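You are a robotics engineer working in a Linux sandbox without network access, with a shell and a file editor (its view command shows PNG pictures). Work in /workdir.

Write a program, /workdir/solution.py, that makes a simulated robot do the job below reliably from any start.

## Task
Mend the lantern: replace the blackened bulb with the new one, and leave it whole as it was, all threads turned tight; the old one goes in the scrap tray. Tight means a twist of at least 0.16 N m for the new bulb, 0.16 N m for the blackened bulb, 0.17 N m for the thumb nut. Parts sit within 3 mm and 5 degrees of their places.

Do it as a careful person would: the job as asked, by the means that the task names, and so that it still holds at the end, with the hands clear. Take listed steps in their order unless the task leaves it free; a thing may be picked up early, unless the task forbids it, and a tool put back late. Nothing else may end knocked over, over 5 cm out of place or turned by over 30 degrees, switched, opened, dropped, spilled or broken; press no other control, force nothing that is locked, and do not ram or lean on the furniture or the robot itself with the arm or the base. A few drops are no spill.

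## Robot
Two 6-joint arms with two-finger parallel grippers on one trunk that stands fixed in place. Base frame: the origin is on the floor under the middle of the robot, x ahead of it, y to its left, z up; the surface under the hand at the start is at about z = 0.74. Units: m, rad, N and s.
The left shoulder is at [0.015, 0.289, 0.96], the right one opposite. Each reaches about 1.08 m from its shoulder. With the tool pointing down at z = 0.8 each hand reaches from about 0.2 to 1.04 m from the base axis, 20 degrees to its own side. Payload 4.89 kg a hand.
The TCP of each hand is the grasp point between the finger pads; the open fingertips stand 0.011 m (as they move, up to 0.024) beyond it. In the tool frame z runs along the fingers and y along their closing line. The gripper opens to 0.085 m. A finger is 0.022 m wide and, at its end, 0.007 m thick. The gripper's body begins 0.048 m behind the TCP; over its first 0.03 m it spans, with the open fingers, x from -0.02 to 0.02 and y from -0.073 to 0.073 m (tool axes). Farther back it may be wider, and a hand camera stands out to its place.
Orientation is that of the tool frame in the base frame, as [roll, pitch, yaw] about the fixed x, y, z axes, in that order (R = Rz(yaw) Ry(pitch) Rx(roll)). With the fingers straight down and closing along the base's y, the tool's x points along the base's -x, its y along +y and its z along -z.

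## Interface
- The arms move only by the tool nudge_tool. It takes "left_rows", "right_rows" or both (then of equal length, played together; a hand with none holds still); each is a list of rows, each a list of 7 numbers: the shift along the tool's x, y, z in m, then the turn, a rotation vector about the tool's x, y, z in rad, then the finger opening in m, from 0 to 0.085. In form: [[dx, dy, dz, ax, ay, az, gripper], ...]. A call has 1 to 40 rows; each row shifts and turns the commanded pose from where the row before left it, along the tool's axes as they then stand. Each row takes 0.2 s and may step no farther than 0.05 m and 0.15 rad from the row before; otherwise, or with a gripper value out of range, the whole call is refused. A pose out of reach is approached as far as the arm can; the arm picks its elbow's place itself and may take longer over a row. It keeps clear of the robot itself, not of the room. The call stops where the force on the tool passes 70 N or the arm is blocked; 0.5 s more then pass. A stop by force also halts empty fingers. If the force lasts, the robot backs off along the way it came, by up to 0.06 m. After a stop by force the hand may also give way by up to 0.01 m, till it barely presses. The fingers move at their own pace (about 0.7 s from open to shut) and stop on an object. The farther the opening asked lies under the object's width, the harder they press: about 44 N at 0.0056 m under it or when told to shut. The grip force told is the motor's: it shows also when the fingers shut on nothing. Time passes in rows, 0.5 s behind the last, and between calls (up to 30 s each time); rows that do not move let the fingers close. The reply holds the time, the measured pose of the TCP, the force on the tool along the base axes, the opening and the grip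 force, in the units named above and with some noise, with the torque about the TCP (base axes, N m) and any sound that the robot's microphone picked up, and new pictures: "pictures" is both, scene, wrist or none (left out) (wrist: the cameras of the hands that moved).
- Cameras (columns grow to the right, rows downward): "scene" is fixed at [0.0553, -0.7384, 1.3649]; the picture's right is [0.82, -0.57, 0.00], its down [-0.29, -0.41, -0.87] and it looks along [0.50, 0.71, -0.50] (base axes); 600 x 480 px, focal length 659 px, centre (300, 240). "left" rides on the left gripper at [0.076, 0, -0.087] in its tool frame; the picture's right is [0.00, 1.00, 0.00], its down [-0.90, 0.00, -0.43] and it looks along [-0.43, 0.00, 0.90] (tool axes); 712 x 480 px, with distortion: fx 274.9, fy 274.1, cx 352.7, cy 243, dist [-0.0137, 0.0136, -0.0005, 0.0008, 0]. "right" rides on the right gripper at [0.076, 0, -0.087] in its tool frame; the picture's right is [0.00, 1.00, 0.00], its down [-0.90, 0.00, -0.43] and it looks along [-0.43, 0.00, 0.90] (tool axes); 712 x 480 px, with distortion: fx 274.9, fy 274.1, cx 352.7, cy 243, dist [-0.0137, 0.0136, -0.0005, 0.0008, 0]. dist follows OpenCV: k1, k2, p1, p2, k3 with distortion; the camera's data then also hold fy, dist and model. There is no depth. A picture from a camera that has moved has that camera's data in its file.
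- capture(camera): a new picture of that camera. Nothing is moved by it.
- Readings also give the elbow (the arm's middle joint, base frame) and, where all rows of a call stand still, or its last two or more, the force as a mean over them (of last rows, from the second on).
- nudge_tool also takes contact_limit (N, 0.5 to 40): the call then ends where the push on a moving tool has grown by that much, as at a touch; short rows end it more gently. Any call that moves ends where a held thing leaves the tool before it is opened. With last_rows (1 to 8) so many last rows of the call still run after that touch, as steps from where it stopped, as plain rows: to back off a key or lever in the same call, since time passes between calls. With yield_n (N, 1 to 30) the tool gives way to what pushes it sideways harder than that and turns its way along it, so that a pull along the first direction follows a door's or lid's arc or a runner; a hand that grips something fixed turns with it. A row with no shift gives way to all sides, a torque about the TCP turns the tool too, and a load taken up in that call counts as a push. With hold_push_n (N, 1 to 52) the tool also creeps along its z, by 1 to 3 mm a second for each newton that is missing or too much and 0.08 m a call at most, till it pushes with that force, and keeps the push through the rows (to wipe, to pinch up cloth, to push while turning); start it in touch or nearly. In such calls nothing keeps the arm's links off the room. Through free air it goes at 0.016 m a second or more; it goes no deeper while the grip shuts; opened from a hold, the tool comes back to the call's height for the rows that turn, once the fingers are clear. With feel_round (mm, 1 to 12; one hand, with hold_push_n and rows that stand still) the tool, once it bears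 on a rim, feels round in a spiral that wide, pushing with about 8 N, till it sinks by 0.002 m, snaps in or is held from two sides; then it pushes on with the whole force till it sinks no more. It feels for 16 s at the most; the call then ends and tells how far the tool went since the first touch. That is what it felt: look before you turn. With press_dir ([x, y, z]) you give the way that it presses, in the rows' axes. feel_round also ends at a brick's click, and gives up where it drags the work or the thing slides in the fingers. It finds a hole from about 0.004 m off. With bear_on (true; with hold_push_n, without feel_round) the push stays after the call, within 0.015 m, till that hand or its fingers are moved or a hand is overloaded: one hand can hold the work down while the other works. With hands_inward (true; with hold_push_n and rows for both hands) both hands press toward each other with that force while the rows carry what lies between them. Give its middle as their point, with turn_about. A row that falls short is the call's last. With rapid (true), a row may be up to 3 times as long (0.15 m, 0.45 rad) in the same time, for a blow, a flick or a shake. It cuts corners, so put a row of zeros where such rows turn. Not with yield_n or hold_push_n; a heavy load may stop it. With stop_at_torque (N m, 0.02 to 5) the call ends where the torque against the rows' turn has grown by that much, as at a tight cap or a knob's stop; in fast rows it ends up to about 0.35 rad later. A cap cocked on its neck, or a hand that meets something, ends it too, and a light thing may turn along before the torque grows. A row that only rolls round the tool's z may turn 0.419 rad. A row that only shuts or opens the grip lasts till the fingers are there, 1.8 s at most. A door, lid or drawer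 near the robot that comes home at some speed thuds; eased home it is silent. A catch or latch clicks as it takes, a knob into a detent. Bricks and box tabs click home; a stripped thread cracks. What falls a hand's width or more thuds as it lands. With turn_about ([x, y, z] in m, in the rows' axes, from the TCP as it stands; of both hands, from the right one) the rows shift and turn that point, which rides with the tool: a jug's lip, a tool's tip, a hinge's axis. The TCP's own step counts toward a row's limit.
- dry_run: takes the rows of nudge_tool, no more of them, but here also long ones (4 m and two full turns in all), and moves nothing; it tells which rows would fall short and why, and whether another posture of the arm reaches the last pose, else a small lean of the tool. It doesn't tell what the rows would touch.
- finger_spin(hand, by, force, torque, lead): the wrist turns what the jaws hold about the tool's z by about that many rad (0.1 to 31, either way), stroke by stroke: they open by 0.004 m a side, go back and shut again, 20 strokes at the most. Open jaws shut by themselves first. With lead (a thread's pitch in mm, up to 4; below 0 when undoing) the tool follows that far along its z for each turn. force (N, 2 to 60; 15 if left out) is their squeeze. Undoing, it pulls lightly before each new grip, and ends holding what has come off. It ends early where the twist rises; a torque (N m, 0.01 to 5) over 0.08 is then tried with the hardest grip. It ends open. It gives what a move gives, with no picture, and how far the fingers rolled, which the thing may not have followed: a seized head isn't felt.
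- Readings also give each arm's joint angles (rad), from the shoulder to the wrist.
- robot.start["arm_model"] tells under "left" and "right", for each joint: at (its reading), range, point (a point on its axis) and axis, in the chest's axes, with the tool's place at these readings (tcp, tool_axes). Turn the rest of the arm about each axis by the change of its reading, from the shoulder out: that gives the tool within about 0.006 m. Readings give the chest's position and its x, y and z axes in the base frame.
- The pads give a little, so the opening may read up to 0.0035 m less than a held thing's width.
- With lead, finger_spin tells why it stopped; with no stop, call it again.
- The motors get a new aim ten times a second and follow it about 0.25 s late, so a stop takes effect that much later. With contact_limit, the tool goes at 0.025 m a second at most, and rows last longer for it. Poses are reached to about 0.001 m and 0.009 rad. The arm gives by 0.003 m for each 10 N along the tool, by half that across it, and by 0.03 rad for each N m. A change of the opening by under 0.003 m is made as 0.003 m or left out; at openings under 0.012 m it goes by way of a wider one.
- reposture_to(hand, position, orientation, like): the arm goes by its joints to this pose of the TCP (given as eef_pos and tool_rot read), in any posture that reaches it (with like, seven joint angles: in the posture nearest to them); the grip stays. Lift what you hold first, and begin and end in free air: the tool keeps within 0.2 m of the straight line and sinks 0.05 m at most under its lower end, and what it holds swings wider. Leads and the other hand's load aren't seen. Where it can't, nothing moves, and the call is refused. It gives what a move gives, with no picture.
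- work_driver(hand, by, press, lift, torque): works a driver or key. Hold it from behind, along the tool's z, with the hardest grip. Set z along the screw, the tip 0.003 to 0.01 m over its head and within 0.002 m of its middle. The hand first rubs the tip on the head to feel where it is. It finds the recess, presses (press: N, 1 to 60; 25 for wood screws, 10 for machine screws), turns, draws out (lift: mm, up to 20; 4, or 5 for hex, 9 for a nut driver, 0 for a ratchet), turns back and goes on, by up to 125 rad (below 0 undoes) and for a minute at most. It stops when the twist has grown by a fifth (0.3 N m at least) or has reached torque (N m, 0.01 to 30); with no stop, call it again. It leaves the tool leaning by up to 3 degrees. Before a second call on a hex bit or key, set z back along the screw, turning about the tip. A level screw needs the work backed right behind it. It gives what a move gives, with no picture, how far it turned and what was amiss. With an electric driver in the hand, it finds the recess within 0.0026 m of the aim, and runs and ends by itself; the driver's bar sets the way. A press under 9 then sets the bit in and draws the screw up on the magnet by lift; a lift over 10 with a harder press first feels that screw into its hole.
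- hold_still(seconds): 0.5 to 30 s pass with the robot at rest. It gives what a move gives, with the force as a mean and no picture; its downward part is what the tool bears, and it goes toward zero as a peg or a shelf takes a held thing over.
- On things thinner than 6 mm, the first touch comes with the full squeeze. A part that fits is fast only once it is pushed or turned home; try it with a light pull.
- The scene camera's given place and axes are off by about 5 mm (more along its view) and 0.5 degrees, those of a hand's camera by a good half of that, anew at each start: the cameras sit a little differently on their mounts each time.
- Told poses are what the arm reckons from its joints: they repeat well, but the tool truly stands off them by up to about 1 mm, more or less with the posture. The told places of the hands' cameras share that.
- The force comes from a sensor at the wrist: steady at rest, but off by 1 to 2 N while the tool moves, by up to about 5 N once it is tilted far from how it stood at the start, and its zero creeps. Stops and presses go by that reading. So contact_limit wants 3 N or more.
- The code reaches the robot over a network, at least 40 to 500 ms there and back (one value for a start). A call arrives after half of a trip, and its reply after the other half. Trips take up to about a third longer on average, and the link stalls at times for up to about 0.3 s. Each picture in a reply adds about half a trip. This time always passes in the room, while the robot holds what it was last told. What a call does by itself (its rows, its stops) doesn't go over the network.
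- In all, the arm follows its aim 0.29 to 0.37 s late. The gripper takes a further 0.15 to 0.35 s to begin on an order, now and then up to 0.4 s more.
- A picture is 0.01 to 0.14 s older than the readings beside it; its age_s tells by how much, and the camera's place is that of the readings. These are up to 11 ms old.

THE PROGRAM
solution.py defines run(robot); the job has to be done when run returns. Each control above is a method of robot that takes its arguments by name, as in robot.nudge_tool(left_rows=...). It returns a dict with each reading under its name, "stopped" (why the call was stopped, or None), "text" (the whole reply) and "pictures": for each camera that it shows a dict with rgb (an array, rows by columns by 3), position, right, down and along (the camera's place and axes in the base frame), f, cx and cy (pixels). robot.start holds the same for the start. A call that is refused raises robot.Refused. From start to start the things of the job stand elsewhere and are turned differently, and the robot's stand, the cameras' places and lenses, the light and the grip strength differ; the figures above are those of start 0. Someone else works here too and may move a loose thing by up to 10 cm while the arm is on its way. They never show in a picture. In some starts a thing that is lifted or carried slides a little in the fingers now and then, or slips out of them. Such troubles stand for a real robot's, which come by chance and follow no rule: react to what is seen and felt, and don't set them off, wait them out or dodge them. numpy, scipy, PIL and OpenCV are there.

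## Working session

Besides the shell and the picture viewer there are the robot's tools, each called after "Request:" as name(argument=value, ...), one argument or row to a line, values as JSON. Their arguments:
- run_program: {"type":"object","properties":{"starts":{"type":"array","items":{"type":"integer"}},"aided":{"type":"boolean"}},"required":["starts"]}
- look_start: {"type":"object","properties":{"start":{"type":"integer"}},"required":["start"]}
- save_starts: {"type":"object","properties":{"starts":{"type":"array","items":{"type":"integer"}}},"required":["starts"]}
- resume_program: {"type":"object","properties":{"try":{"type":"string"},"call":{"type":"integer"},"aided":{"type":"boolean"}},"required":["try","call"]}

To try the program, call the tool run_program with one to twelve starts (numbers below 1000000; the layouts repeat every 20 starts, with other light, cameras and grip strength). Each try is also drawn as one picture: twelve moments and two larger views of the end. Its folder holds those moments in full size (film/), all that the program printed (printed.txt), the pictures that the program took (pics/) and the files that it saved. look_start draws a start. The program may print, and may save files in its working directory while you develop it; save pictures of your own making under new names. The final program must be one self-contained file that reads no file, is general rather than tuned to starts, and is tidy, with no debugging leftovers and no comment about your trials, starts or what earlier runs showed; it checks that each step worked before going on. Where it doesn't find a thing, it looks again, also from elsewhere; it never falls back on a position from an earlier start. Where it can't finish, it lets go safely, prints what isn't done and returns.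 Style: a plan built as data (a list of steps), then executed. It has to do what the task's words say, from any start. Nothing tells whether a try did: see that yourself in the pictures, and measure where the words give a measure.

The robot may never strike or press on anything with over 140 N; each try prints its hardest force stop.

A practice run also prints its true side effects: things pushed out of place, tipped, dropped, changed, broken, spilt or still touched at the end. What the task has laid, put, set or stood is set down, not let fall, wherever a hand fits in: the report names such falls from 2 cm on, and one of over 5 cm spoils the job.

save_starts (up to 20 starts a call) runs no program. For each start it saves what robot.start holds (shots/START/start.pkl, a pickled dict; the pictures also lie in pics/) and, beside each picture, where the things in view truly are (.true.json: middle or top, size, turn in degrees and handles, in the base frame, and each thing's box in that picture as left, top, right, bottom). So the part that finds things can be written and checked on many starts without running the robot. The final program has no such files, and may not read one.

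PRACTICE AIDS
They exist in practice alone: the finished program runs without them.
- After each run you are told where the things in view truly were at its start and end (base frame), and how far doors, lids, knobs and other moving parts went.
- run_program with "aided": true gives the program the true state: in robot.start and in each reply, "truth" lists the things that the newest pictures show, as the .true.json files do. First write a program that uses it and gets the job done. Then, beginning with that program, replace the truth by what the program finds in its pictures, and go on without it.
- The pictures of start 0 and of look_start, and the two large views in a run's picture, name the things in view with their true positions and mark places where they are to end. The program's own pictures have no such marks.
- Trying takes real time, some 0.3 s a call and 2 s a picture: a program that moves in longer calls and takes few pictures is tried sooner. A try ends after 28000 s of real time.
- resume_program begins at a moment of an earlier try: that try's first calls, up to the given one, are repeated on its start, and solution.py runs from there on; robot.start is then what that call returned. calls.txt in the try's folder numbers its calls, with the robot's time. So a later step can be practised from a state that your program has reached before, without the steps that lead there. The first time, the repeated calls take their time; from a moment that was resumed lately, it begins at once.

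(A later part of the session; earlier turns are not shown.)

```bash
cd /workdir; cat src/c_move.py src/e_layout.py
```

```text
# ---------------------------------------------------------------- moving

ROW_SHIFT, ROW_CARRY, ROW_TURN, ROW_ROLL = 0.04, 0.02, 0.14, 0.418
SHUT, WIDE_OPEN = 0.0, 0.085
FINGERS_DOWN = np.diag([-1.0, 1.0, -1.0])
FINGER_WIDTH = 0.022
# Balls that cover the gripper's body, its camera and the wrist: x, y, z in the tool's axes, and the radius.
BODY_BALLS = [(0, -0.05, -0.07, 0.025), (0, 0, -0.07, 0.025), (0, 0.05, -0.07, 0.025), (0.04, 0, -0.09, 0.025),
              (0.076, 0, -0.09, 0.028), (0, 0, -0.14, 0.05), (0, 0, -0.21, 0.06), (0, 0, -0.28, 0.06),
              (0, 0, -0.35, 0.06)]


class Dropped(Trouble):
    """What the hand held is gone."""


def attitude(yaw, lean=(0.0, 0.0, 0.0)):
    """The tool's axes with the fingers down, turned by yaw and then leant by a rotation vector."""
    return Rotation.from_rotvec(lean).as_matrix() @ Rotation.from_euler("z", yaw).as_matrix() @ FINGERS_DOWN


def pitched(yaw, angle):
    """The lean about the fingers' closing line; above zero it raises the camera's side."""
    return angle * np.cross(UP, heading(yaw))


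def finger_length(opening):
    """How far the fingertips stand beyond the TCP."""
    return 0.024 - 1.8 * opening ** 2


def hand_balls(axes, opening):
    """The middles, from the TCP, and the radii of balls that cover the hand."""
    fingers = [(x, side * (opening / 2 + out), z, radius) for side in (-1, 1) for x, out, z, radius in
               ((-0.006, 0.003, 0.014, 0.005), (0.006, 0.003, 0.014, 0.005), (0, 0.006, -0.008, 0.011),
                (0, 0.016, -0.034, 0.015))]
    balls = np.array(BODY_BALLS + fingers)
    return balls[:, :3] @ axes.T, balls[:, 3]


class Hand:
    """One arm with its gripper and camera. At yaw 0 the camera is on the robot's side of the fingers."""

    def __init__(self, robot, side):
        self.robot, self.side = robot, side
        self.reading = robot.start
        self.opening = WIDE_OPEN
        self.camera = Camera(robot.start["pictures"][side], self.position, self.axes)
        self.pivot = np.add(robot.start["chest position"], robot.start["arm_model"][side]["point"][0])

    def read(self, name):
        return np.array(self.reading[f"{self.side}_{name}"], float)

    @property
    def position(self):
        return self.read("eef_pos")

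    @property
    def axes(self):
        return Rotation.from_euler("xyz", self.read("tool_rot")).as_matrix()

    @property
    def lean(self):
        tip = np.cross(-UP, self.axes[:, 2])
        size = np.linalg.norm(tip)
        return tip * math.atan2(size, -self.axes[2, 2]) / max(size, 1e-9)

    @property
    def yaw(self):
        upright = Rotation.from_rotvec(-self.lean).as_matrix() @ self.axes
        return math.atan2(-upright[1, 0], -upright[0, 0])

    @property
    def width(self):
        return float(self.read("grip_width"))

    @property
    def holds(self):
        return self.opening == SHUT and self.width > 0.004

    @property
    def twist(self):
        """The torque that resists a clockwise turn."""
        return float(self.read("moment")[2])

    def play(self, rows, pictures="none", **options):
        """Run rows; True where a touch or a torque that was asked for ended them."""
        for first in range(0, len(rows), 40):
            part = [[float(value) for value in row] for row in rows[first:first + 40]]
            self.reading = self.robot.nudge_tool(**{f"{self.side}_rows": part}, pictures=pictures, **options)
            self.opening = part[-1][6]
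            why = self.reading["stopped"]
            if not why:
                continue
            if "left the tool" in why or "shut on nothing" in why:
                raise Dropped(why)
            if "as much as was asked" in why or "amount asked" in why or "feel_round" in options:
                return True
            raise Trouble(why)
        return False

    def rows_to(self, position, yaw, lean=(0.0, 0.0, 0.0)):
        """Rows along the straight line from the present pose, gentler ones with a thing in the hand."""
        step = ROW_CARRY if self.opening == SHUT else ROW_SHIFT
        shift, yaw_0, lean_0, axes = position - self.position, self.yaw, self.lean, self.axes
        turn = math.hypot(yaw - yaw_0, np.linalg.norm(lean - lean_0))
        count = max(1, math.ceil(np.linalg.norm(shift) / step), math.ceil(turn / ROW_TURN))
        rows = []
        for share in np.arange(1, count + 1) / count:
            ahead = attitude(yaw_0 + share * (yaw - yaw_0), lean_0 + share * (lean - lean_0))
            rows.append([*(shift @ axes / count), *Rotation.from_matrix(axes.T @ ahead).as_rotvec(), self.opening])
            axes = ahead
        return rows

    def move(self, position, yaw=None, lean=(0.0, 0.0, 0.0), opening=None, touch=None):
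        """Go to a pose; with touch (N), slowly, and True where something was met on the way."""
        self.opening = self.opening if opening is None else opening
        rows = self.rows_to(position, self.yaw if yaw is None else yaw, np.array(lean))
        met = self.play(rows, contact_limit=touch) if touch else self.play(rows)
        if not met and np.linalg.norm(self.position - position) > 0.012:
            raise Trouble("the hand did not get to where it was sent")
        return met

    def settle(self, position, yaw, lean=(0.0, 0.0, 0.0)):
        """Go to a pose in free air and take out what is left of the error."""
        for _ in range(3):
            self.move(position, yaw, lean)
            if np.linalg.norm(self.position - position) < 0.0003:
                break

    def lower(self, position, force, expected=0.0):
        """Go down till something bears; True under the expected height, over which a touch is tried twice."""
        if self.move(position, lean=self.lean, touch=force) and self.position[2] > expected:
            self.move(position, lean=self.lean, touch=force)
        return self.position[2] <= expected

    def insert(self, position, mouth):
        """Lower the held part into a fit, feeling round where it stops on a rim; True once it is under the mouth."""
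        if not self.lower(position, 5, mouth):
            note("rim", (self.position - position) * 1000)  #dev
            self.play([push_row(0, SHUT)], hold_push_n=8, feel_round=4)
        note("inserted", (self.position - position) * 1000)  #dev
        return self.position[2] <= mouth and apart(self.position, position) < 0.005

    def travel(self, position, yaw, over, opening=None, lean=(0.0, 0.0, 0.0)):
        """Go up to the height over, across, and down to a pose."""
        if self.position[2] < over - 0.005:
            self.move(at(self.position, over), lean=self.lean)
        if np.linalg.norm(self.lean) > 0.1:
            self.move(self.position)
        if position[2] < over - 0.005:
            self.move(at(position, over), yaw, opening=opening)
        self.move(position, yaw, lean, opening)

    def grip(self, opening):
        self.play([[0, 0, 0, 0, 0, 0, opening]])

    def rest(self):
        self.grip(self.opening)

    def look(self):
        self.play([push_row(0, self.opening)], pictures="wrist")
        return View(self.reading["pictures"][self.side], self.camera, self.position, self.axes)


def roll_rows(angle, pitch, opening, fast=True):
    """Rows that turn about the tool's axis, clockwise from above, and follow a thread's pitch."""
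    count = max(1, math.ceil(abs(angle) / (ROW_ROLL if fast else ROW_TURN)))
    return [[0, 0, pitch * angle / count / (2 * math.pi), 0, 0, angle / count, opening]] * count


def push_row(distance, opening):
    return [0, 0, distance, 0, 0, 0, opening]


# ---------------------------------------------------------------- the work place

NUT_GRIP = 0.0125    # of the TCP over a nut's top
KNOB_GRIP = 0.013    # over the knob's top
GLOBE_GRIP = 0.0075  # over the middle of a globe
CLEAR = KNOB_TOP + 0.05
REACH = 0.86         # of an arm from its pivot, seen from above
MOST_YAW = math.radians(121)
YAWS = np.radians(np.arange(-120, 121, 15))
BACK_LEAN, MOST_TURN = math.radians(20), math.radians(80)


@dataclass
class Part:
    """A loose part: how the hand holds it, and where it is."""
    name: str
    shape: Shape
    width: float
    opening: float
    reach: float              # from the TCP down to its foot
    over: float = CLEAR       # the TCP's height for carrying it
    place: np.ndarray = None  # of its foot, as far as that is known
    stands: bool = False      # whether it was left standing there, off the lantern
    spot: np.ndarray = None   # where it is to be set down
    yaw: float = 0.0          # of the hand at that spot
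    blocked: tuple = ()       # yaws at which the fingers met something beside it

    def dislike(self, yaw):
        """What speaks against taking the part at a yaw, in the measure of crowding."""
        return 0.003 * abs(yaw) + (abs(yaw) > MOST_YAW) + sum(0.05 * math.cos(yaw - met) ** 8 for met in self.blocked)


@dataclass
class Grip:
    """A way to take a part by its waist; turn is how far the hand can then raise the part's top."""
    position: np.ndarray
    yaw: float
    pitch: float
    turn: float
    opening: float


class Layout:
    """What is known about the things on the bench, and the room that they leave."""

    def __init__(self, centre):
        self.centre, self.turn = centre, 0.0
        self.studs, self.socket, self.bench, self.tray, self.pivot = [], None, None, None, None
        self.nuts = [Part("thumb nut", NUT, 0.024, 0.04, NUT_GRIP + NUT_HEIGHT, BENCH + 0.12) for _ in range(2)]
        self.cage = Part("cage", CAGE, 0.021, 0.045, KNOB_GRIP + CAGE_HEIGHT, KNOB_TOP + KNOB_GRIP + 0.09)
        self.old_bulb = Part("blackened bulb", OLD_BULB, 0.044, 0.062, GLOBE_GRIP + GLOBE_OVER_FOOT)
        self.new_bulb = Part("new bulb", NEW_BULB, 0.044, 0.062, GLOBE_GRIP + GLOBE_OVER_FOOT)
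        self.parts = [self.cage, *self.nuts, self.old_bulb, self.new_bulb]

    def place_lantern(self, left, right, knob):
        """Place the threads and the fitted parts from the tops of the two nuts and the knob."""
        self.centre, self.turn = at((left + right + knob) / 3, BENCH), across(left, right)
        ear = EAR_REACH * heading(self.turn + math.pi / 2)
        self.studs = [Thread("thumb nut", at(self.centre + side * ear, NUT_TOP + NUT_GRIP),
                             self.turn - side * math.pi / 2, arc=1.25, pitch=0.001, run=0.006, width=0.024,
                             opening=0.033, twist=0.33) for side in (1, -1)]
        self.socket = Thread("bulb", at(self.centre, GLOBE_IN_SOCKET + GLOBE_GRIP), self.turn,
                             arc=2.4, pitch=0.0036, run=0.009, width=0.044, opening=0.058, twist=0.28)
        self.cage.place = self.old_bulb.place = at(self.centre, CAGE_SEAT)
        for nut, stud in zip(self.nuts, self.studs):
            nut.place = stud.axis - nut.reach * UP

    def others(self, part):
        return [other for other in self.parts if other is not part and other.place is not None]

    def overreach(self, places):
        """How far places lie beyond the reach of the arm at work."""
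        return np.maximum(np.linalg.norm((places - self.pivot)[..., :2], axis=-1) - REACH, 0)

    def crowding(self, part, position, yaw, opening, pitch=0.0):
        """By how much the hand, at work on a part, comes too near to other things; position may be many."""
        posts = [(*self.centre[:2], 0.04, SOCKET_TOP)] + [(*stud.axis[:2], NUT_RADIUS, NUT_TOP) for stud in self.studs]
        posts = np.array(posts + [(*other.place[:2], radius, other.place[2] + height)
                                  for other in self.others(part) for height, radius in other.shape.outline])
        balls, radii = hand_balls(attitude(yaw, pitched(yaw, pitch)), opening)
        balls = position[..., None, :] + balls
        aside = np.linalg.norm(balls[..., None, :2] - posts[:, :2], axis=-1) - posts[:, 2]
        to_posts = np.maximum(aside, balls[..., 2:] - posts[:, 3]).min(-1)
        to_clutter = np.maximum(self.bench.room_at(balls), balls[..., 2] - TRAY_RIM)
        to_leaflet = (balls - self.centre - [0.07, 0, 0]) @ [-0.86, 0, 0.51]
        return sum(weight * np.maximum(radii + 0.012 - gap, 0).sum(-1)
                   for weight, gap in ((1.0, to_posts), (0.5, to_clutter), (0.1, to_leaflet)))

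    def free_yaw(self, part, place):
        """The yaw near zero at which the hand has room to hold a part upright at a place."""
        position = place + part.reach * UP
        return min(YAWS, key=lambda yaw: self.crowding(part, position, yaw, part.opening) + part.dislike(yaw))

    def choose_spot(self, part):
        """Choose bare bench near the lantern to stand a part on, and the hand's yaw there.

        Every part keeps away from the edge, and the cage from the new bulb, which it could knock down.
        """
        bench = self.bench
        spots, away = bench.points.reshape(-1, 3), bench.distance(self.centre)
        far = 0.3 * np.maximum(bench.points[..., 0] - self.centre[0], 0) + self.overreach(bench.points + [0.04, 0, 0])
        far += bench.brink
        if part is self.cage:
            if self.new_bulb.place is not None:
                far += 0.15 * np.maximum(0.17 - bench.distance(self.new_bulb.place), 0)
            choices = []
            for yaw in np.radians([0, 30, -30, 60, -60, 90]):
                ear = EAR_REACH * heading(self.turn + yaw + math.pi / 2)
                at_ears = np.minimum(bench.room_at(bench.points + ear), bench.room_at(bench.points - ear))
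                room = np.minimum(bench.room - 0.042, at_ears - 0.014)
                score = np.minimum(room, 0.025) - 0.1 * away - far - 0.004 * abs(yaw) - (room < 0.008)
                choices.append((score.max(), spots[score.argmax()], self.turn + yaw, ear))
            _, part.spot, part.yaw, ear = max(choices, key=lambda choice: choice[0])
            for offset, radius in ((0, 0.055), (ear, 0.015), (-ear, 0.015)):
                bench.reserve(part.spot + offset, radius)
        else:
            way = bench.distance(self.centre if part.place is None else part.place)
            score = np.minimum(bench.room, 0.045) - 0.08 * way - far - (bench.room < 0.028) - (away < 0.135)
            part.spot = spots[score.argmax()]
            part.yaw = self.free_yaw(part, part.spot)
        note("spot", part.name, part.spot[:2], round(part.yaw, 2))  #dev

    def choose_open_spot(self, part, pitch, opening):
        """Choose a spot with room for a fallen part and for the hand, which leans sideways there.

        A lean toward the arm's pivot would fold the forearm down onto the bench.
        """
        spots = self.bench.points[::3, ::3].reshape(-1, 3)
        room = self.bench.room_at(spots) - (EAR_REACH + 0.01 if part is self.cage else part.shape.radius)
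        for other in self.others(part):
            room = np.minimum(room, np.linalg.norm((spots - other.place)[:, :2], axis=1) - 0.08)
        cost = 0.05 * np.linalg.norm((spots - part.place)[:, :2], axis=1) - np.minimum(room, 0.035) + (room < 0.01)
        cost += self.bench.brink[::3, ::3].ravel()
        position = spots + (part.shape.waist + 0.008) * UP
        costs = {}
        for yaw in np.radians([90, -90, 60, -60]):
            wrists = spots + 0.25 * math.sin(max(pitch, 0)) * heading(yaw)
            folded = np.maximum((self.pivot - wrists) @ heading(yaw), 0)
            costs[yaw] = cost + self.crowding(part, position, yaw, opening, pitch) + folded + 5 * self.overreach(wrists)
        part.yaw = min(costs, key=lambda yaw: costs[yaw].min())
        part.spot = spots[costs[part.yaw].argmin()]
        note("open spot", part.spot, part.yaw, costs[part.yaw].min())  #dev

    def choose_grip(self, part, pose, to_turn):
        """The best way to take a part as it lies.

        The fingers had best close square to its axis. To raise its top, the camera has to be on that side.
        """
        radius = part.shape.radius
        opening, length = min(WIDE_OPEN, 2 * radius + 0.018), finger_length(2 * radius)
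        choices = []
        for yaw in [*YAWS, wrap(pose.heading), wrap(pose.heading + math.pi)]:
            off = 0.0 if pose.tilt in (0, math.pi) else wrap(yaw + math.pi - pose.heading)
            for turn in {0.0, min(pose.tilt, MOST_TURN) * (to_turn and abs(off) < 0.01)}:
                pitch = -BACK_LEAN * turn / MOST_TURN
                along = attitude(yaw, pitched(yaw, pitch))[:, 2]
                tips = pose.waist + 0.35 * radius * along
                tips[2] = max(tips[2], pose.floor + 0.0012 + FINGER_WIDTH / 2 * abs(math.sin(pitch)))
                grip = Grip(tips - length * along, yaw, pitch, turn, opening)
                cost = (self.crowding(part, grip.position, yaw, opening, pitch) + part.dislike(yaw)
                        + 0.012 * (abs(math.sin(off)) > 0.01) + 0.015 * (turn == 0) + self.overreach(tips - 0.3 * along))
                choices.append((cost, grip))
        note("grip", min(choices, key=lambda choice: choice[0]))  #dev
        return min(choices, key=lambda choice: choice[0])[1]
```

```bash
cd /workdir; sed -n 1,300p src/f_job.py
```

```text
# ---------------------------------------------------------------- the job

CAMERA_OUT = 0.076
LOOKOUTS = [(-0.12, 0.0), (-0.05, 0.16), (-0.05, -0.16), (-0.2, 0.16), (-0.2, -0.16), (0.06, 0.08), (0.06, -0.08),
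            (-0.05, 0.32), (-0.05, -0.32)]
ALL_ROUND = [(0.0, 0.0, 0.0), (0.0, 0.15, 0.0), (-0.15, 0.0, 0.0), (0.0, -0.15, 0.0)]


class Job(Layout):
    """The robot at work: its looking, its handling, and the steps of the plan."""

    def __init__(self, robot):
        self.hands = {side: Hand(robot, side) for side in ("left", "right")}
        super().__init__(sum(hand.position for hand in self.hands.values()) / 2)
        self.hand, self.held = self.hands["left"], None

    # Looking.

    def use_hand_for(self, place):
        """Choose the arm for a place, and move the other out of its way."""
        side, other, away = ("left", "right", -0.65) if place[1] > 0.015 else ("right", "left", 0.65)
        self.hands[other].move(np.array([0.4, place[1] + away, 1.0]), 0.0)
        self.hand, self.pivot = self.hands[side], self.hands[side].pivot

    def look_down_on(self, place, z=0.96, yaw=0.0):
        """A picture with the camera straight over a place, as far as the arm's reach and the leaflet allow."""
        position = at(place, z) + CAMERA_OUT * heading(yaw)
        position[0] = min(position[0], self.centre[0] + 0.11)
        position -= at(position - self.pivot, 0) * self.overreach(position) / apart(position, self.pivot)
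        self.hand.travel(position, yaw, min(z, CLEAR), None if self.held else WIDE_OPEN)
        return self.hand.look()

    def survey(self):
        """A picture of the whole work place."""
        self.hand.travel(at(self.centre, 1.08) - [0.1, 0, 0], 0.0, CLEAR, WIDE_OPEN)
        return self.hand.look()

    def plan_spot(self, part):
        """Survey the bench afresh and choose a spot for a part; a nut has to leave one for the cage."""
        view = self.survey()
        self.bench = BenchMap(view, self.centre)
        if self.new_bulb.place is None:
            globe = find_part(view, NEW_BULB, self.centre, 0.3, [at(self.centre, SOCKET_TOP)])
            self.new_bulb.place = None if globe is None else at(globe, BENCH)
            note("new bulb", globe)  #dev
        if part.shape is NUT:
            self.choose_spot(self.cage)
        self.choose_spot(part)

    def search(self, find, guess):
        """Yield the places where find(view, guess) sees a thing from above: near a guess, then all round."""
        z, short = CLEAR if self.held else 0.98, [0.035, 0, 0]
        for spot in [guess] + [self.centre + [*offset, 0] for offset in LOOKOUTS]:
            found = find(self.look_down_on(spot - short, z), spot)
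            if found is not None and apart(found, spot) > 0.02:
                found = find(self.look_down_on(found - short, z), found)
            if found is not None:
                yield found

    def locate_tray(self):
        guess = self.centre + [0, -0.17, 0] if self.tray is None else self.tray
        self.tray = next(self.search(lambda view, near: find_tray(view, near, 0.13), guess), None)
        if self.tray is None:
            raise Trouble("the tray is nowhere to be seen")
        return self.tray

    def find_pose(self, part):
        """Search for a part, and see from all sides how it lies."""
        avoid = [other.place + other.shape.waist * UP for other in self.others(part) if other.shape is part.shape]
        avoid.append(at(self.centre, SOCKET_TOP))
        guess = self.centre if part.place is None else part.place
        for waist in self.search(lambda view, near: find_part(view, part.shape, near, 0.13, avoid), guess):
            pose = read_pose([self.look_down_on(waist + offset) for offset in ALL_ROUND], part.shape, waist)
            if pose is not None:
                part.place = at(pose.waist, pose.floor)
                return pose
            avoid.append(waist)
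        raise Trouble(f"the {part.name} is nowhere to be seen")

    def still_stands(self, part):
        """Whether a part stands upright where it was left; its place is set right by the look."""
        view, found = self.look_down_on(part.place), None
        if part is self.cage:
            holes = find_ear_holes(view, part.place, BENCH + EAR_THICKNESS / 2, 0.02)
            if holes is not None:
                found, part.yaw = sum(holes) / 2, part.yaw + wrap(across(*holes) - part.yaw, math.pi)
                part.yaw = part.yaw if abs(part.yaw) < MOST_YAW else wrap(part.yaw, math.pi)
        elif part is self.new_bulb:
            found = fit_globe(view, "white", part.place + GLOBE_OVER_FOOT * UP)
        else:
            top = find_nut(view, part.place + NUT_HEIGHT * UP)
            found = None if top is None or read_lean(view, top, BENCH).tilt else top
        note("stands", part.name, None if found is None else (found - part.place) * 1000)  #dev
        if found is None or apart(found, part.place) > 0.005:
            return False
        part.place = at(found, part.place[2])
        return True

    def nut_is_on(self, stud):
        view = self.look_down_on(stud.axis)
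        return bool(find_discs(view, NUT, NUT_RADIUS, at(stud.axis, NUT_TOP + stud.run), 0.003, least=0.3))

    def socket_is_bare(self):
        """Whether the socket shows as a white ring round a dark hole."""
        view = self.look_down_on(self.centre)
        points = grid(at(self.centre, SOCKET_TOP), 0.02, 0.001)
        light, out = view.sample(view.mix("light"), points), np.linalg.norm(points - points[20, 20], axis=-1)
        core, ring = np.median(light[out < 0.008]), np.median(light[(out > 0.014) & (out < 0.0175)])
        note("socket", core, ring)  #dev
        return ring > 2.2 * core

    def old_bulb_is_in_tray(self):
        view = self.look_down_on(self.locate_tray() - [0.02, 0, 0])
        return find_dark_globe(view, self.tray + 0.04 * UP, 0.035) is not None

    def find_knob_near(self, guess):
        """The top of the cage's knob, from two pictures, or None."""
        views = [self.look_down_on(guess + [0, aside, 0]) for aside in (-0.03, 0.03)]
        points = [find_knob(view, guess, 0.03) for view in views]
        if points[0] is None or points[1] is None:
            return None
        knob = triangulate(views, points)
        note("knob", (knob - guess) * 1000)  #dev
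        return knob if -0.015 < knob[2] - guess[2] < 0.04 else None

    def cage_is_seated(self):
        knob = self.find_knob_near(at(self.centre, KNOB_TOP))
        return knob is not None and apart(knob, self.centre) < 0.003 and knob[2] < KNOB_TOP + 0.006

    def held_nut(self):
        """Where the held nut's top is, in the tool's axes."""
        hand = self.hand
        top = find_bore(hand.look(), hand.position - NUT_GRIP * UP)
        if top is None:
            raise Trouble("the nut does not sit right in the fingers")
        note("held nut", (top - hand.position) @ hand.axes * 1000)  #dev
        return (top - hand.position) @ hand.axes

    def held_cage(self):
        """The middle of the held cage's foot from the TCP, and its turn against the hand's.

        Where the cage has slid along the fingers, the apparent spacing of its ears tells by how much.
        """
        hand = self.hand
        view = hand.look()
        holes = find_ear_holes(view, hand.position, hand.position[2] - self.cage.reach + EAR_THICKNESS / 2, 0.03)
        if holes is None:
            raise Trouble("the cage does not hang right in the fingers")
        scale = 2 * EAR_REACH / apart(*holes)
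        middle = view.eye + (sum(holes) / 2 - view.eye) * (scale if abs(scale - 1) > 0.008 else 1)
        offset, turn = middle - EAR_THICKNESS / 2 * UP - hand.position, wrap(across(*holes) - hand.yaw, math.pi)
        note("held cage", offset @ hand.axes * 1000, math.degrees(turn), apart(*holes))  #dev
        return offset, turn

    def held_bulb(self):
        """The middle of the held globe from the TCP."""
        hand = self.hand
        offset = trace_held_globe(hand.look(), hand.position - GLOBE_GRIP * UP) - hand.position
        note("held bulb", offset @ hand.axes * 1000)  #dev
        return offset

    # Handling.

    def reach(self, part, position, yaw, opening, pitch=0.0):
        """Bring the open hand down to a pose at a part, stopping at a touch."""
        hand, lean = self.hand, pitched(yaw, pitch)
        part.stands = False
        if apart(hand.position, position) < 0.01 and abs(hand.yaw - yaw) < 0.05:
            hand.move(at(position, hand.position[2]), yaw, lean, opening)
        else:
            hand.travel(at(position, max(CLEAR, position[2] + 0.03)), yaw, CLEAR, opening, lean)
        if not hand.lower(position, 6, position[2] + 0.002):
            part.blocked += (yaw,)
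            raise Trouble(f"the hand met something at the {part.name}")

    def take(self, part, position, yaw):
        """Take a standing part by its top."""
        self.reach(part, position, yaw, part.opening)
        self.hand.settle(position, yaw)
        self.hand.grip(SHUT)
        if abs(self.hand.width - part.width) > 0.004:
            raise Trouble(f"the jaws did not close on the {part.name}")
        self.held, part.blocked = part, ()

    def take_as_it_lies(self, part, grip):
        self.reach(part, grip.position, grip.yaw, grip.opening, grip.pitch)
        self.hand.grip(SHUT)
        if not self.hand.holds:
            raise Trouble(f"the jaws did not close on the {part.name}")
        self.held, part.blocked = part, ()
        self.lift()

    def take_off(self, part, thread):
        """Unscrew a part and lift it off its thread."""
        thread.rise = thread.run if thread.rise is None else thread.rise
        self.reach(part, thread.axis, thread.start(-1), thread.opening)
        unscrew(self.hand, thread)
        self.held = part
        self.lift()

    def lift(self):
        """Raise the held part gently till it is free."""
        if self.hand.move(self.hand.position + 0.03 * UP, lean=self.hand.lean, touch=12):
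            raise Trouble(f"the {self.held.name} sticks")

    def carry(self, position, yaw, pitch=0.0):
        """Carry the held part to a pose, no higher than it has to go."""
        hand, part = self.hand, self.held
        past_lantern = min(apart(point, self.centre) for point in np.linspace(hand.position, position, 20)) < 0.058
        hand.travel(position, yaw, max(part.over, CLEAR * past_lantern), lean=pitched(yaw, pitch))
        if not hand.holds:
            raise Dropped(f"the {part.name} is not in the hand")

    def put_down(self, pitch=0.0):
        """Lower the held part onto its spot till it bears, and let go."""
        hand, part = self.hand, self.held
        if part.spot is None and part is self.old_bulb:
            part.spot = self.locate_tray()
        elif part.spot is None:
            self.choose_spot(part)
        try:
            self.carry(part.spot + (part.reach + 0.035) * UP, part.yaw, pitch)
            hand.lower(part.spot + 0.005 * UP, 4)
            if hand.position[2] > part.spot[2] + part.reach + 0.012:
                raise Trouble(f"something is in the way of the {part.name}")
        except Trouble:
            self.bench.reserve(part.spot, 0.03)
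            part.spot = None
            raise
        part.place, part.stands = part.spot, True
        self.let_go()

    def let_go(self):
        """Open the fingers and draw them up."""
        hand = self.hand
        hand.grip(min(WIDE_OPEN, hand.width + 0.018))
        self.held = None
        hand.move(hand.position + 0.05 * UP, lean=hand.lean)

    def stand_up(self, part, pose):
        """Carry a part that has fallen to an open spot, and raise its top as far as the hand can."""
        if part is self.cage and pose.tilt < 1:
            knob = self.find_knob_near(pose.waist + rings_of(CAGE, pose.tilt, pose.heading)[-1].mean(0))
            if knob is None:
                raise Trouble("the cage's knob does not show")
            self.take(part, knob + KNOB_GRIP * UP, 0.0)
            self.lift()
            self.choose_open_spot(part, 0.0, part.opening)
            self.put_down()
        else:
            grip = self.choose_grip(part, pose, to_turn=True)
            self.take_as_it_lies(part, grip)
            self.choose_open_spot(part, grip.pitch + grip.turn, grip.opening)
            self.put_down(grip.pitch + grip.turn)
        part.stands = False

    def locate(self, part):
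        """See that a part stands upright on the bench; where it does not, find it and stand it up."""
        for _ in range(8):
            if part.stands and self.still_stands(part):
                return
            pose = self.find_pose(part)
            part.stands = not pose.tilt and (pose.free or part is self.new_bulb)
            if not part.stands:
                self.stand_up(part, pose)
        raise Trouble(f"the {part.name} will not stand")

    def screw_in(self, part, thread):
        """Tighten a part; one that jams is taken off again for a new try."""
        if self.hand.position[2] > thread.axis[2] + 2 * thread.run:
            self.reach(part, thread.axis + thread.rise * UP, thread.start(1), thread.opening)
        self.held, part.place = None, thread.axis - part.reach * UP
        try:
            screw_home(self.hand, thread)
        except Jammed:
            self.take_off(part, thread)
            raise

    # Getting clear after a trouble.

    def set_aside(self):
        """Put down what is still in the hand and free to go; note where anything else was let go."""
        hand, part = self.hand, self.held
        hand.rest()
        if part is not None:
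            part.place = at(hand.position, BENCH)
            if hand.holds:
                self.lift()
                self.put_down()
                part.stands = False

    def back_off(self):
        """Lower whatever is still held till it bears, open the fingers, and draw the hand clear."""
        hand = self.hand
        if self.held is not None and hand.holds:
            hand.lower(at(hand.position, BENCH), 4)
        self.held = None
        hand.grip(min(WIDE_OPEN, max(hand.opening, hand.width + 0.009)))
```

```bash
cd /workdir; sed -n 300,520p src/f_job.py; cat src/d_thread.py
```

```text
        hand.grip(min(WIDE_OPEN, max(hand.opening, hand.width + 0.009)))
        hand.move(hand.position + 0.03 * UP, lean=hand.lean, touch=15)
        hand.move(at(hand.position, max(CLEAR, hand.position[2])), lean=hand.lean)

    # The steps.

    def find_lantern(self):
        """Look for the lantern from high up, and choose the arm for it."""
        between = self.centre
        self.use_hand_for(between)
        for ahead, aside in ((0.5, 0.0), (0.5, 0.15), (0.5, -0.15), (0.62, 0.0), (0.38, 0.0)):
            self.hand.move(np.array([ahead, between[1] + aside, 1.08]), 0.0)
            self.hand.camera.bench_colour = None
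            nuts = find_lantern(self.hand.look(), self.hand.position + [0.1, 0, 0], 0.3)
            if nuts:
                self.centre = at((nuts[0] + nuts[1]) / 2, BENCH)
                self.use_hand_for(self.centre)
                return
        raise Trouble("the lantern is nowhere to be seen")

    def measure_lantern(self):
        """Look at the nuts and the knob from all sides; that places them and sets the camera right."""
        hand, sightings = self.hand, []
        hand.camera.bench_colour = None
        self.survey()
        view = self.look_down_on(self.centre)
        nuts = find_lantern(view, self.centre, 0.1)
        if not nuts:
            self.find_lantern()
            raise Trouble("the lantern is not where it seemed to be")
        points = {0: nuts[0], 1: nuts[1], "knob": at((nuts[0] + nuts[1]) / 2, KNOB_TOP)}
        turn = across(*nuts)

        def sight(view, *names):
            for name in names:
                point = (find_knob if name == "knob" else find_nut)(view, points[name])
                if point is not None:
                    sightings.append((view, name, view.project(point)))

        sight(view, 0, 1, "knob")
        hand.move(at(points["knob"], CLEAR), 0.0)
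        sight(hand.look(), 0, 1)
        for index, yaw in ((0, turn - math.pi / 2), (1, turn + math.pi / 2)):
            sight(self.look_down_on(points["knob"] - 0.02 * heading(yaw), 0.95, yaw), 0, 1, "knob")
            for z, swing in ((0.85, -0.55), (0.82, 0.55)):
                hand.travel(at(points[index], z), yaw + swing, CLEAR if z > 0.83 else z, opening=0.045)
                sight(hand.look(), index)
        points, misfit = calibrate(hand.camera, sightings, points)
        note("calibrated", len(sightings), misfit, points, hand.camera.error)  #dev
        if len(sightings) < 10 or misfit > 1.0:
            raise Trouble("the pictures of the lantern do not agree")
        self.place_lantern(*points.values())

    def take_nut_off(self, index):
        """Unscrew a nut and stand it on the bench."""
        nut, stud = self.nuts[index], self.studs[index]
        if stud.rise is not None or self.nut_is_on(stud):
            self.plan_spot(nut)
            self.take_off(nut, stud)
            self.put_down()
        self.locate(nut)

    def take_cage_off(self):
        """Lift the cage off the lantern, if it is on it, and stand it on the bench."""
        seated = at(self.centre, KNOB_TOP)
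        knob = None if self.cage.stands else self.find_knob_near(seated)
        if knob is not None:
            self.plan_spot(self.cage)
            knob = knob if np.linalg.norm(knob - seated) > 0.004 else seated
            self.take(self.cage, knob + KNOB_GRIP * UP, self.turn)
            self.lift()
            self.put_down()
        self.locate(self.cage)

    def scrap_old_bulb(self):
        """Unscrew the blackened bulb and set it down in the tray."""
        self.old_bulb.spot = None
        self.locate_tray()
        if self.socket.rise is not None or not self.socket_is_bare():
            self.take_off(self.old_bulb, self.socket)
            self.put_down()

    def check_tray(self):
        """See that the blackened bulb is where it was set down in the tray; else fetch it from where it lies."""
        bulb = self.old_bulb
        if bulb.stands and self.old_bulb_is_in_tray():
            return
        bulb.spot, pose = None, self.find_pose(bulb)
        grip = self.choose_grip(bulb, pose, to_turn=False)
        self.take_as_it_lies(bulb, grip)
        bulb.spot = self.locate_tray() + 0.015 * math.sin(pose.tilt) * heading(pose.heading - grip.yaw)
        self.put_down()
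        if not self.old_bulb_is_in_tray():
            raise Trouble("the blackened bulb is not in the tray")

    def put_bulb_in(self):
        """Fetch the new bulb and screw it tight into the socket."""
        hand, bulb, socket = self.hand, self.new_bulb, self.socket
        if socket.rise is None and not self.socket_is_bare():
            socket.rise = socket.run
        if socket.rise is None:
            self.plan_spot(bulb)
            self.locate(bulb)
            expected, yaw = bulb.place + GLOBE_OVER_FOOT * UP, self.free_yaw(bulb, bulb.place)
            self.reach(bulb, expected + 0.06 * UP, yaw, bulb.opening)
            globe = fit_globe(hand.look(), "white", expected + 0.002 * UP)
            note("globe", None if globe is None else (globe - expected) * 1000)  #dev
            if globe is None or np.linalg.norm(globe - expected) > 0.012:
                raise Trouble("the new bulb is not where it was")
            self.take(bulb, globe + GLOBE_GRIP * UP, yaw)
            self.lift()
            self.carry(socket.axis + 0.035 * UP, socket.start(1))
            start_thread(hand, socket, at(self.centre, GLOBE_IN_SOCKET) - self.held_bulb())
        self.screw_in(bulb, socket)
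        if self.socket_is_bare():
            raise Trouble("the new bulb does not show in the socket")

    def put_cage_on(self):
        """Lower the cage over the bulb and the two studs."""
        hand, cage = self.hand, self.cage
        seat = at(self.centre, CAGE_SEAT)
        if cage.stands or not self.cage_is_seated():
            self.take_cage_off()
            cage.spot = cage.place
            self.take(cage, cage.place + cage.reach * UP, cage.yaw)
            self.carry(at(self.centre, cage.over), self.turn)
            for height in (0.07, 0.03, 0.024):
                offset, turn = self.held_cage()
                hand.settle(seat - offset + height * UP, self.turn - turn)
            if not hand.insert(seat - offset - 0.004 * UP, seat[2] - offset[2] + 0.003):
                raise Trouble("the cage does not go down over the studs")
            self.let_go()
            if not self.cage_is_seated():
                raise Trouble("the cage does not sit right")
        cage.place = seat

    def put_nut_on(self, index):
        """Fetch a nut and screw it tight onto its stud."""
        hand, nut, stud = self.hand, self.nuts[index], self.studs[index]
        if stud.rise is None and not nut.stands and self.nut_is_on(stud):
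            stud.rise = stud.run
        if stud.rise is None:
            self.locate(nut)
            nut.spot, nut.yaw = nut.place, self.free_yaw(nut, nut.place)
            self.reach(nut, nut.place + (NUT_HEIGHT + 0.04) * UP, nut.yaw, nut.opening)
            top = find_bore(hand.look(), nut.place + NUT_HEIGHT * UP)
            if top is None:
                raise Trouble("the nut is not where it was")
            self.take(nut, top + NUT_GRIP * UP, nut.yaw)
            taken = self.held_nut()
            self.carry(stud.axis + 0.028 * UP, stud.start(1))
            offset = self.held_nut()
            if np.linalg.norm(offset - taken) > 0.001:
                raise Trouble("the nut slid in the fingers")
            start_thread(hand, stud, at(stud.axis, NUT_TOP) - hand.axes @ offset)
        self.screw_in(nut, stud)
        hand.move(stud.axis + 0.03 * UP, stud.yaw)
        top = find_nut(hand.look(), at(stud.axis, NUT_TOP))
        note("nut on", None if top is None else (top - stud.axis) * 1000)  #dev
        if top is not None and apart(top, stud.axis) > 0.0015:
            self.take_off(nut, stud)
            raise Trouble("the nut stands over its seat")


@dataclass
class Step:
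    what: str
    action: object
    arguments: tuple = ()
    tries: int = 8
    can_wait: bool = False  # whether the job goes on without it, as a later step sees to it again


PLAN = [
    Step("find the lantern", Job.find_lantern, tries=2),
    Step("measure the lantern", Job.measure_lantern, tries=4),
    Step("take the left nut off", Job.take_nut_off, (0,)),
    Step("take the right nut off", Job.take_nut_off, (1,)),
    Step("take the cage off", Job.take_cage_off),
    Step("put the blackened bulb in the tray", Job.scrap_old_bulb),
    Step("see that the blackened bulb is in the tray", Job.check_tray, tries=4, can_wait=True),
    Step("screw the new bulb in", Job.put_bulb_in),
    Step("put the cage on", Job.put_cage_on),
    Step("screw the left nut on", Job.put_nut_on, (0,)),
    Step("screw the right nut on", Job.put_nut_on, (1,)),
    Step("see that the blackened bulb is still in the tray", Job.check_tray, tries=4),
    Step("draw the hand clear", Job.survey),
]


def succeeds(robot, what, action, *arguments):
    """Run an action; print what went wrong, if anything did."""
    try:
        action(*arguments)
    except (Trouble, robot.Refused, np.linalg.LinAlgError, cv2.error) as trouble:
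        print(f"Trying to {what}: {trouble}")
        note("TROUBLE", what, ":", trouble)  #dev
        return False
    return True


def attempt(robot, job, step):
    """Do a step, getting clear and starting it again after each trouble; True once it has worked."""
    for _ in range(step.tries):
        note("STEP", step.what)  #dev
        if succeeds(robot, step.what, step.action, job, *step.arguments):
            return True
        for _ in range(3):
            if succeeds(robot, "set aside what is held", job.set_aside):
                break
        succeeds(robot, "back off", job.back_off)
    return False


def run(robot):
    job = Job(robot)
    for number, step in enumerate(PLAN):
        if not attempt(robot, job, step) and not step.can_wait:
            print("Not done: " + "; ".join(left.what for left in PLAN[number:]))
            return
    print("The lantern is mended.")


# ---------------------------------------------------------------- threads

SEATING_TWIST = 0.13
PULL = 0.0022


class Jammed(Trouble):
    """A part stopped turning well above its seat."""


@dataclass
class Thread:
    """A stud or the socket, and how the hand works the part on it."""
    name: str
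    axis: np.ndarray    # the hand's place when it grips the seated part
    yaw: float          # the middle of the arc that the hand has room for
    arc: float
    pitch: float
    run: float          # how far the part rises before it comes free
    width: float
    opening: float
    twist: float        # to tighten it with, in N m: well over what counts as tight
    rise: float = 0.0   # how far the part is over its seat now; None where no part is known to be on

    def advance(self, angle):
        """How far a turn moves the part."""
        return angle * self.pitch / (2 * math.pi)

    def start(self, direction):
        """The yaw at which a stroke begins; direction 1 tightens, -1 undoes."""
        return self.yaw + direction * self.arc / 2

    def stroke(self, direction, fast):
        """The rows of one stroke; a coarse thread is always turned slowly."""
        return roll_rows(direction * self.arc, self.pitch, SHUT, fast and self.pitch < 0.002)


def grip_on(hand, thread, height, direction, then=()):
    """From open jaws: line up with the thread at the start of the arc, shut, and go on with some rows."""
    hand.play([*hand.rows_to(thread.axis + height * UP, thread.start(direction)), push_row(0, SHUT), *then])
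    if abs(hand.width - thread.width) > 0.004:
        thread.rise = None
        raise Trouble(f"the jaws did not close on the {thread.name}")


def let_go_and_return(hand, thread, direction, before=()):
    """Open the jaws and roll back to the start of the arc."""
    back = hand.yaw - thread.start(direction)
    hand.play([*before, push_row(0, thread.opening), *roll_rows(back, 0, thread.opening)])


def unscrew(hand, thread):
    """Turn a part off its thread, stroke by stroke, with a light pull after each; ends holding it."""
    stroke = thread.advance(thread.arc)
    for _ in range(math.ceil(2 * thread.run / stroke)):
        height = float(np.clip(thread.rise - 0.001, 0, thread.run - 0.002))
        grip_on(hand, thread, height, -1, then=[*thread.stroke(-1, fast=True), push_row(-PULL, SHUT)])
        thread.rise += stroke
        followed = hand.position[2] - thread.axis[2] - height - stroke > PULL / 2
        if followed and not hand.move(hand.position + 0.004 * UP, touch=5):
            note("off", thread.rise)  #dev
            thread.rise = None
            return
        let_go_and_return(hand, thread, -1, before=[push_row(PULL, SHUT)])
    raise Trouble(f"the {thread.name} does not come off")


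def start_thread(hand, thread, seated):
    """Set the held part on its thread and turn it till it holds a pull; seated is the hand's place with it home."""
    hand.settle(seated + (thread.run + 0.015) * UP, thread.start(1))
    if not hand.insert(seated, seated[2] + 1.35 * thread.run):
        raise Trouble(f"the {thread.name} does not go onto its thread")
    if hand.position[2] < seated[2] + 0.35 * thread.run:
        raise Trouble(f"the {thread.name} slides past its thread")
    for _ in range(math.ceil(3 * math.pi / thread.arc)):
        pivot = (at(thread.axis, hand.position[2]) - hand.position) @ hand.axes
        hand.play([push_row(0.001, SHUT), *thread.stroke(1, fast=False)], stop_at_torque=0.2,
                  turn_about=[float(value) for value in pivot * (np.linalg.norm(pivot) > 0.001)])
        pressed = hand.position[2]
        hand.play([push_row(-0.001 - PULL, SHUT)])
        caught = hand.position[2] - pressed < PULL / 2
        note("start_thread", pressed - thread.axis[2], hand.position[2] - pressed, caught)  #dev
        let_go_and_return(hand, thread, 1, before=[push_row(PULL, SHUT)])
        if caught:
            thread.rise = thread.run - thread.advance(thread.arc)
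            return
        grip_on(hand, thread, thread.run, 1)
    raise Trouble(f"the {thread.name} does not catch its thread")


def tighten(hand, thread, zero, wanted):
    """Go on with the present stroke in small steps; return the greatest twist that was met twice running."""
    twist, met = 0.0, 0.0
    while met < wanted:
        step = float(np.clip((wanted - hand.twist + zero) / 1.5, 0.025, 0.08))
        if hand.yaw - step < thread.start(-1):
            break
        hand.play(roll_rows(step, thread.pitch, SHUT, False))
        met, twist = max(met, min(twist, hand.twist - zero)), hand.twist - zero
        note("tighten", round(twist, 2))  #dev
    return met


def screw_home(hand, thread):
    """Turn a started part down till it is tight; ends with open jaws.

    The strokes are fast, then slow near the seat, and go step by step once the part resists.
    Where weak jaws slip first, a little less twist has to do.
    """
    wanted, seated = thread.twist, False
    while thread.rise > -thread.run:
        zero, near = hand.twist, thread.rise < thread.advance(thread.arc + 2.5)
        grip_on(hand, thread, max(thread.rise, 0.0), 1)
        stopped = not seated and hand.play(thread.stroke(1, fast=not near),
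                                           stop_at_torque=SEATING_TWIST if near else 2 * SEATING_TWIST)
        resists = hand.twist - zero > SEATING_TWIST
        twist = tighten(hand, thread, zero, wanted) if seated or stopped else 0.0
        thread.rise -= thread.advance(thread.start(1) - hand.yaw)
        if twist >= wanted:
            hand.grip(thread.opening)
            note("tight", thread.rise, zero, hand.twist)  #dev
            if thread.rise > 0.0015:
                raise Jammed(f"the {thread.name} jams above its seat")
            thread.rise = 0.0
            return
        if seated and twist > SEATING_TWIST:
            wanted = max(0.8 * thread.twist, wanted - 0.015)
        seated = resists or twist > SEATING_TWIST or thread.rise < -0.0003
        let_go_and_return(hand, thread, 1)
    thread.rise = 0.0
    raise Trouble(f"the {thread.name} does not get tight")
```

```bash
cd /workdir; cat dev/load.py; cat dev/t8.py; echo ------; cat dev/t10.py; echo -----; cat dev/x8.py; cat dev/sum.sh; ls runs | tail -30
```

```text
import sys,pickle,time,glob,json,re
from PIL import Image
exec(''.join(open(f).read() for f in sorted(glob.glob('/workdir/src/[a-z]_*.py'))))
note=lambda *a:None
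np.set_printoptions(precision=2,suppress=True,linewidth=200)
def load(run):
    """list of (call, reading, side, picture)"""
    S=pickle.load(open(f'/workdir/runs/{run}/log.pkl','rb'))
    files=[f for f in sorted(glob.glob(f'/workdir/runs/{run}/pics/*.png'),key=lambda f:int(re.findall(r'/(\d+)_\w+\.png',f)[0])) if 'scene' not in f and '/000_' not in f]
    out=[]
    for (n,r,pics),f in zip(S,files):
        side,p=list(pics.items())[0]
        p=dict(p,rgb=np.array(Image.open(f).convert('RGB')),file=f); out.append((n,r,side,p))
    return out
def hand_of(r,side):
    h=Hand.__new__(Hand); h.side=side; h.reading=r; return h
def true(r,n): return [np.array(t['centre']) for t in r['truth'] if t['name']==n and 'centre' in t]
def views(run,error=None):
    D=load(run); cams={}; out={}
    for n,r,side,p in D:
        h=hand_of(r,side)
        if side not in cams: cams[side]=Camera(p,h.position,h.axes)
        v=View(p,cams[side],h.position,h.axes); v.r=r; v.hand=h; out[n]=v
    return out
def recal(V,n=9):
    """repeat the calibration offline"""
    vs=list(V.values()); cam=vs[1].camera
    L=true(vs[1].r,'caged glass')[0]*[1,1,0]
    pts={0:L+[0,.062,NUT_TOP],1:L+[0,-.062,NUT_TOP],'k':L+[0,0,KNOB_TOP]}; S=[]; miss=[]
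    for i,(v,names) in enumerate(zip(vs[1:n],((0,1,'k'),(0,1),(0,1,'k'),(0,),(0,),(0,1,'k'),(1,),(1,)))):
        for nm in names:
            q=(find_knob if nm=='k' else find_nut)(v,pts[nm])
            if q is None: miss.append((i,nm))
            else: S.append((v,nm,v.project(q)))
    pts,e=calibrate(cam,S,pts); return L,pts,e,miss,S
def patch(v,c,half=0.024,step=0.0002,what=None):
    g=grid(c,half,step)
    if what is None: im=np.dstack([v.sample(v.rgb[...,k],g) for k in range(3)])*170
    else: im=np.dstack([v.sample(what,g)]*3)*255
    return np.clip(im,0,255).astype(np.uint8)
def save(rows,f='dev/v.png'): cv2.imwrite(f,np.vstack([np.hstack(r) for r in rows])[...,::-1])
def cviews(run):
    """views with the logged calibration and bench colour of the work hand"""
    V=views(run); t=open(f'/workdir/runs/{run}/log.txt').read()
    e=np.array(re.findall(r'calibrated.*\[([^\]]*)\]\n',t)[0].split(),float)
    n0=int([l for l in t[t.find('# STEP measure') if 'STEP measure' in t else 0:].split('\n') if l and l[0]!='#'][0].split()[0])
    cam=list(V.values())[-1].camera; cam.error=e
    first=[v for n,v in V.items() if v.camera is cam and n>=n0][0]; cam.bench_colour=bench_colour(first.picture['rgb'])
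    for v in V.values():
        if v.camera is cam: v.rgb=(v.picture['rgb']/cam.bench_colour).astype(np.float32); v._shades={}
    return V
def thing(v,name,near=None):
    T=[t for t in v.r['truth'] if t['name']==name and 'centre' in t]
    return T[0] if near is None else min(T,key=lambda t:apart(t['centre'],near))
exec(open('/workdir/dev/load.py').read())
N=[]; note=lambda *a:N.append(a)
for run in ('027_start161','027_start162','027_start163','027_start165','027_start168','026_start138','026_start141','026_start136','026_start153'):
    V=cviews(run); t=open(f'runs/{run}/log.txt').read().split('\n')
    i0=[i for i,l in enumerate(t) if 'TROUBLE put the blackened' in l][0]
    i=[i for i,l in enumerate(t) if i>i0 and l.startswith('# pose')][0]; n=int([l for l in t[:i] if l[0]!='#'][-1].split()[0])
    vs=[V[k] for k in V if k<=n][-4:]; th=thing(vs[0],'blackened bulb')
    w=find_part(vs[0],OLD_BULB,vs[0].eye,0.13); p=read_pose(vs,OLD_BULB,w)
    print(run[-3:],th['centre'],th['tilt'],'|',None if p is None else ((p.waist*1000).round(),round(float(p.floor),3),round(math.degrees(p.tilt)),round(math.degrees(p.heading)),round(math.degrees(math.atan2(*(p.waist-th['centre'])[1::-1])))),N[-1][-1],[round(a[1],2) for a in N[-5:] if a[0]=='dark globe'])
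for run,after in (('027_start160',372),('026_start153',484)):
    V=cviews(run); vs=[V[k] for k in V if k>after]; vs=vs[3:7] if '160' in run else [V[k] for k in (488,490,492,484)]
    th=thing(vs[0],'new bulb'); w=find_part(vs[0],NEW_BULB,vs[0].eye,0.13); print(th['centre'],read_pose(vs,NEW_BULB,w),N[-2])
------
exec(open('/workdir/dev/load.py').read())
import os
N=[]; note=lambda *a:N.append(a)
for run in sorted(glob.glob('runs/027_*'))+sorted(glob.glob('runs/026_*'))+sorted(glob.glob('runs/020_*')):
    run=os.path.basename(run); V=cviews(run); t=open(f'runs/{run}/log.txt').read().split('\n'); out=[]
    i0=[i for i,l in enumerate(t) if 'STEP screw the new' in l]
    if not i0: continue
    P=[i for i,l in enumerate(t) if i>i0[0] and l.startswith('# pose')]
    if not P: continue
    n=int([l for l in t[:P[0]] if l[0]!='#'][-1].split()[0])
    vs=[V[k] for k in V if k<=n][-4:]; th=thing(vs[0],'new bulb')
    w=find_part(vs[0],NEW_BULB,vs[0].eye,0.13); p=read_pose(vs,NEW_BULB,w)
    print(run[-3:],p and (p.floor,p.tilt,round(apart(p.waist,th['centre'])*1000,1)),N[-2][-1].min().round(2),end=' | ',flush=True)
-----

_D = {'left': None, 'n': 0, 'plan': {}}
_carry, _play = Job.carry, Hand.play
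def _carry2(self, position, yaw, pitch=0.0):
    key = (self.parts.index(self.held) if False else [i for i, p in enumerate(self.parts) if p is self.held][0], apart(position, self.centre) < 0.07)
    share = _D['plan'].pop(key, None)
    if share is not None:
        over = self.held.over
        path = max(over - self.hand.position[2], 0) + apart(self.hand.position, position) + max(over - position[2], 0)
        _D['left'] = share * path
    try: _carry(self, position, yaw, pitch)
    finally: _D['left'] = None
def _play2(self, rows, pictures="none", **options):
    if _D['left'] is not None:
        for k, row in enumerate(rows):
            _D['left'] -= np.linalg.norm(row[:3])
            if _D['left'] <= 0:
                _D['left'] = None; w = self.width + 0.014
                new = [list(r) for r in rows[:k + 3]]
                for r in new[max(k - 1, 0):]: r[6] = w
                try: _play(self, new)
                except Trouble: pass
                try: _play(self, [push_row(0, SHUT)], pictures='wrist')
                except Trouble: pass
                self.opening = SHUT
                note('DROP at', (self.position * 1000).round())
                raise Dropped('test drop')
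    return _play(self, rows, pictures, **options)
Job.carry, Hand.play = _carry2, _play2

_locate_tray = Job.locate_tray
def _locate_tray2(self):
    if self.held is self.old_bulb and 'old' in _D['plan']:
        _D['left'] = _D['plan'].pop('old')
    try: return _locate_tray(self)
    finally: _D['left'] = None
Job.locate_tray = _locate_tray2
_run0 = _run
def _exp(robot):
    rng = np.random.default_rng(int(abs(robot.start['pictures']['left']['rgb'][::7, ::7].astype(int).sum())))
    _D['plan']['old'] = float(rng.uniform(0.005, 0.19))
    _D['plan'][(4, True)] = float(rng.uniform(0.03, 0.97))
    if rng.random() < 0.5: _D['plan'][(0, rng.random() < 0.5)] = float(rng.uniform(0.03, 0.97))
    note('plan', _D['plan'])
    _run0(robot)
_run = _exp
#!/bin/bash
for d in /workdir/runs/$1_start*; do echo "== ${d##*/}"
grep -o 'SLIP.*' $d/log.txt | tr '\n' ' '; grep -h '^# \(TROUBLE\|rim\)' $d/log.txt | cut -c1-110; grep -h 'heard\|sound' $d/log.txt | cut -c1-20,90-220 | head -3
awk '/^# tighten/{t=t" "$3} /^# tight /{print "tight",$3,":",substr(t,length(t)-24); t=""}' $d/log.txt | tr '\n' ';'; echo
[ -n "$2" ] && grep -h "^# \($2\)" $d/log.txt | cut -c3-60 | tr -s ' ' | tr '\n' ';' && echo
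done
026_start134
026_start135
026_start136
026_start137
026_start138
026_start139
026_start140
026_start141
026_start142
026_start147
026_start150
026_start153
027_start160
027_start161
027_start162
027_start163
027_start164
027_start165
027_start166
027_start167
027_start168
027_start169
028_start160
028_start163
028_start164
028_start169
028_start170
028_start171
028_start172
028_start173
```

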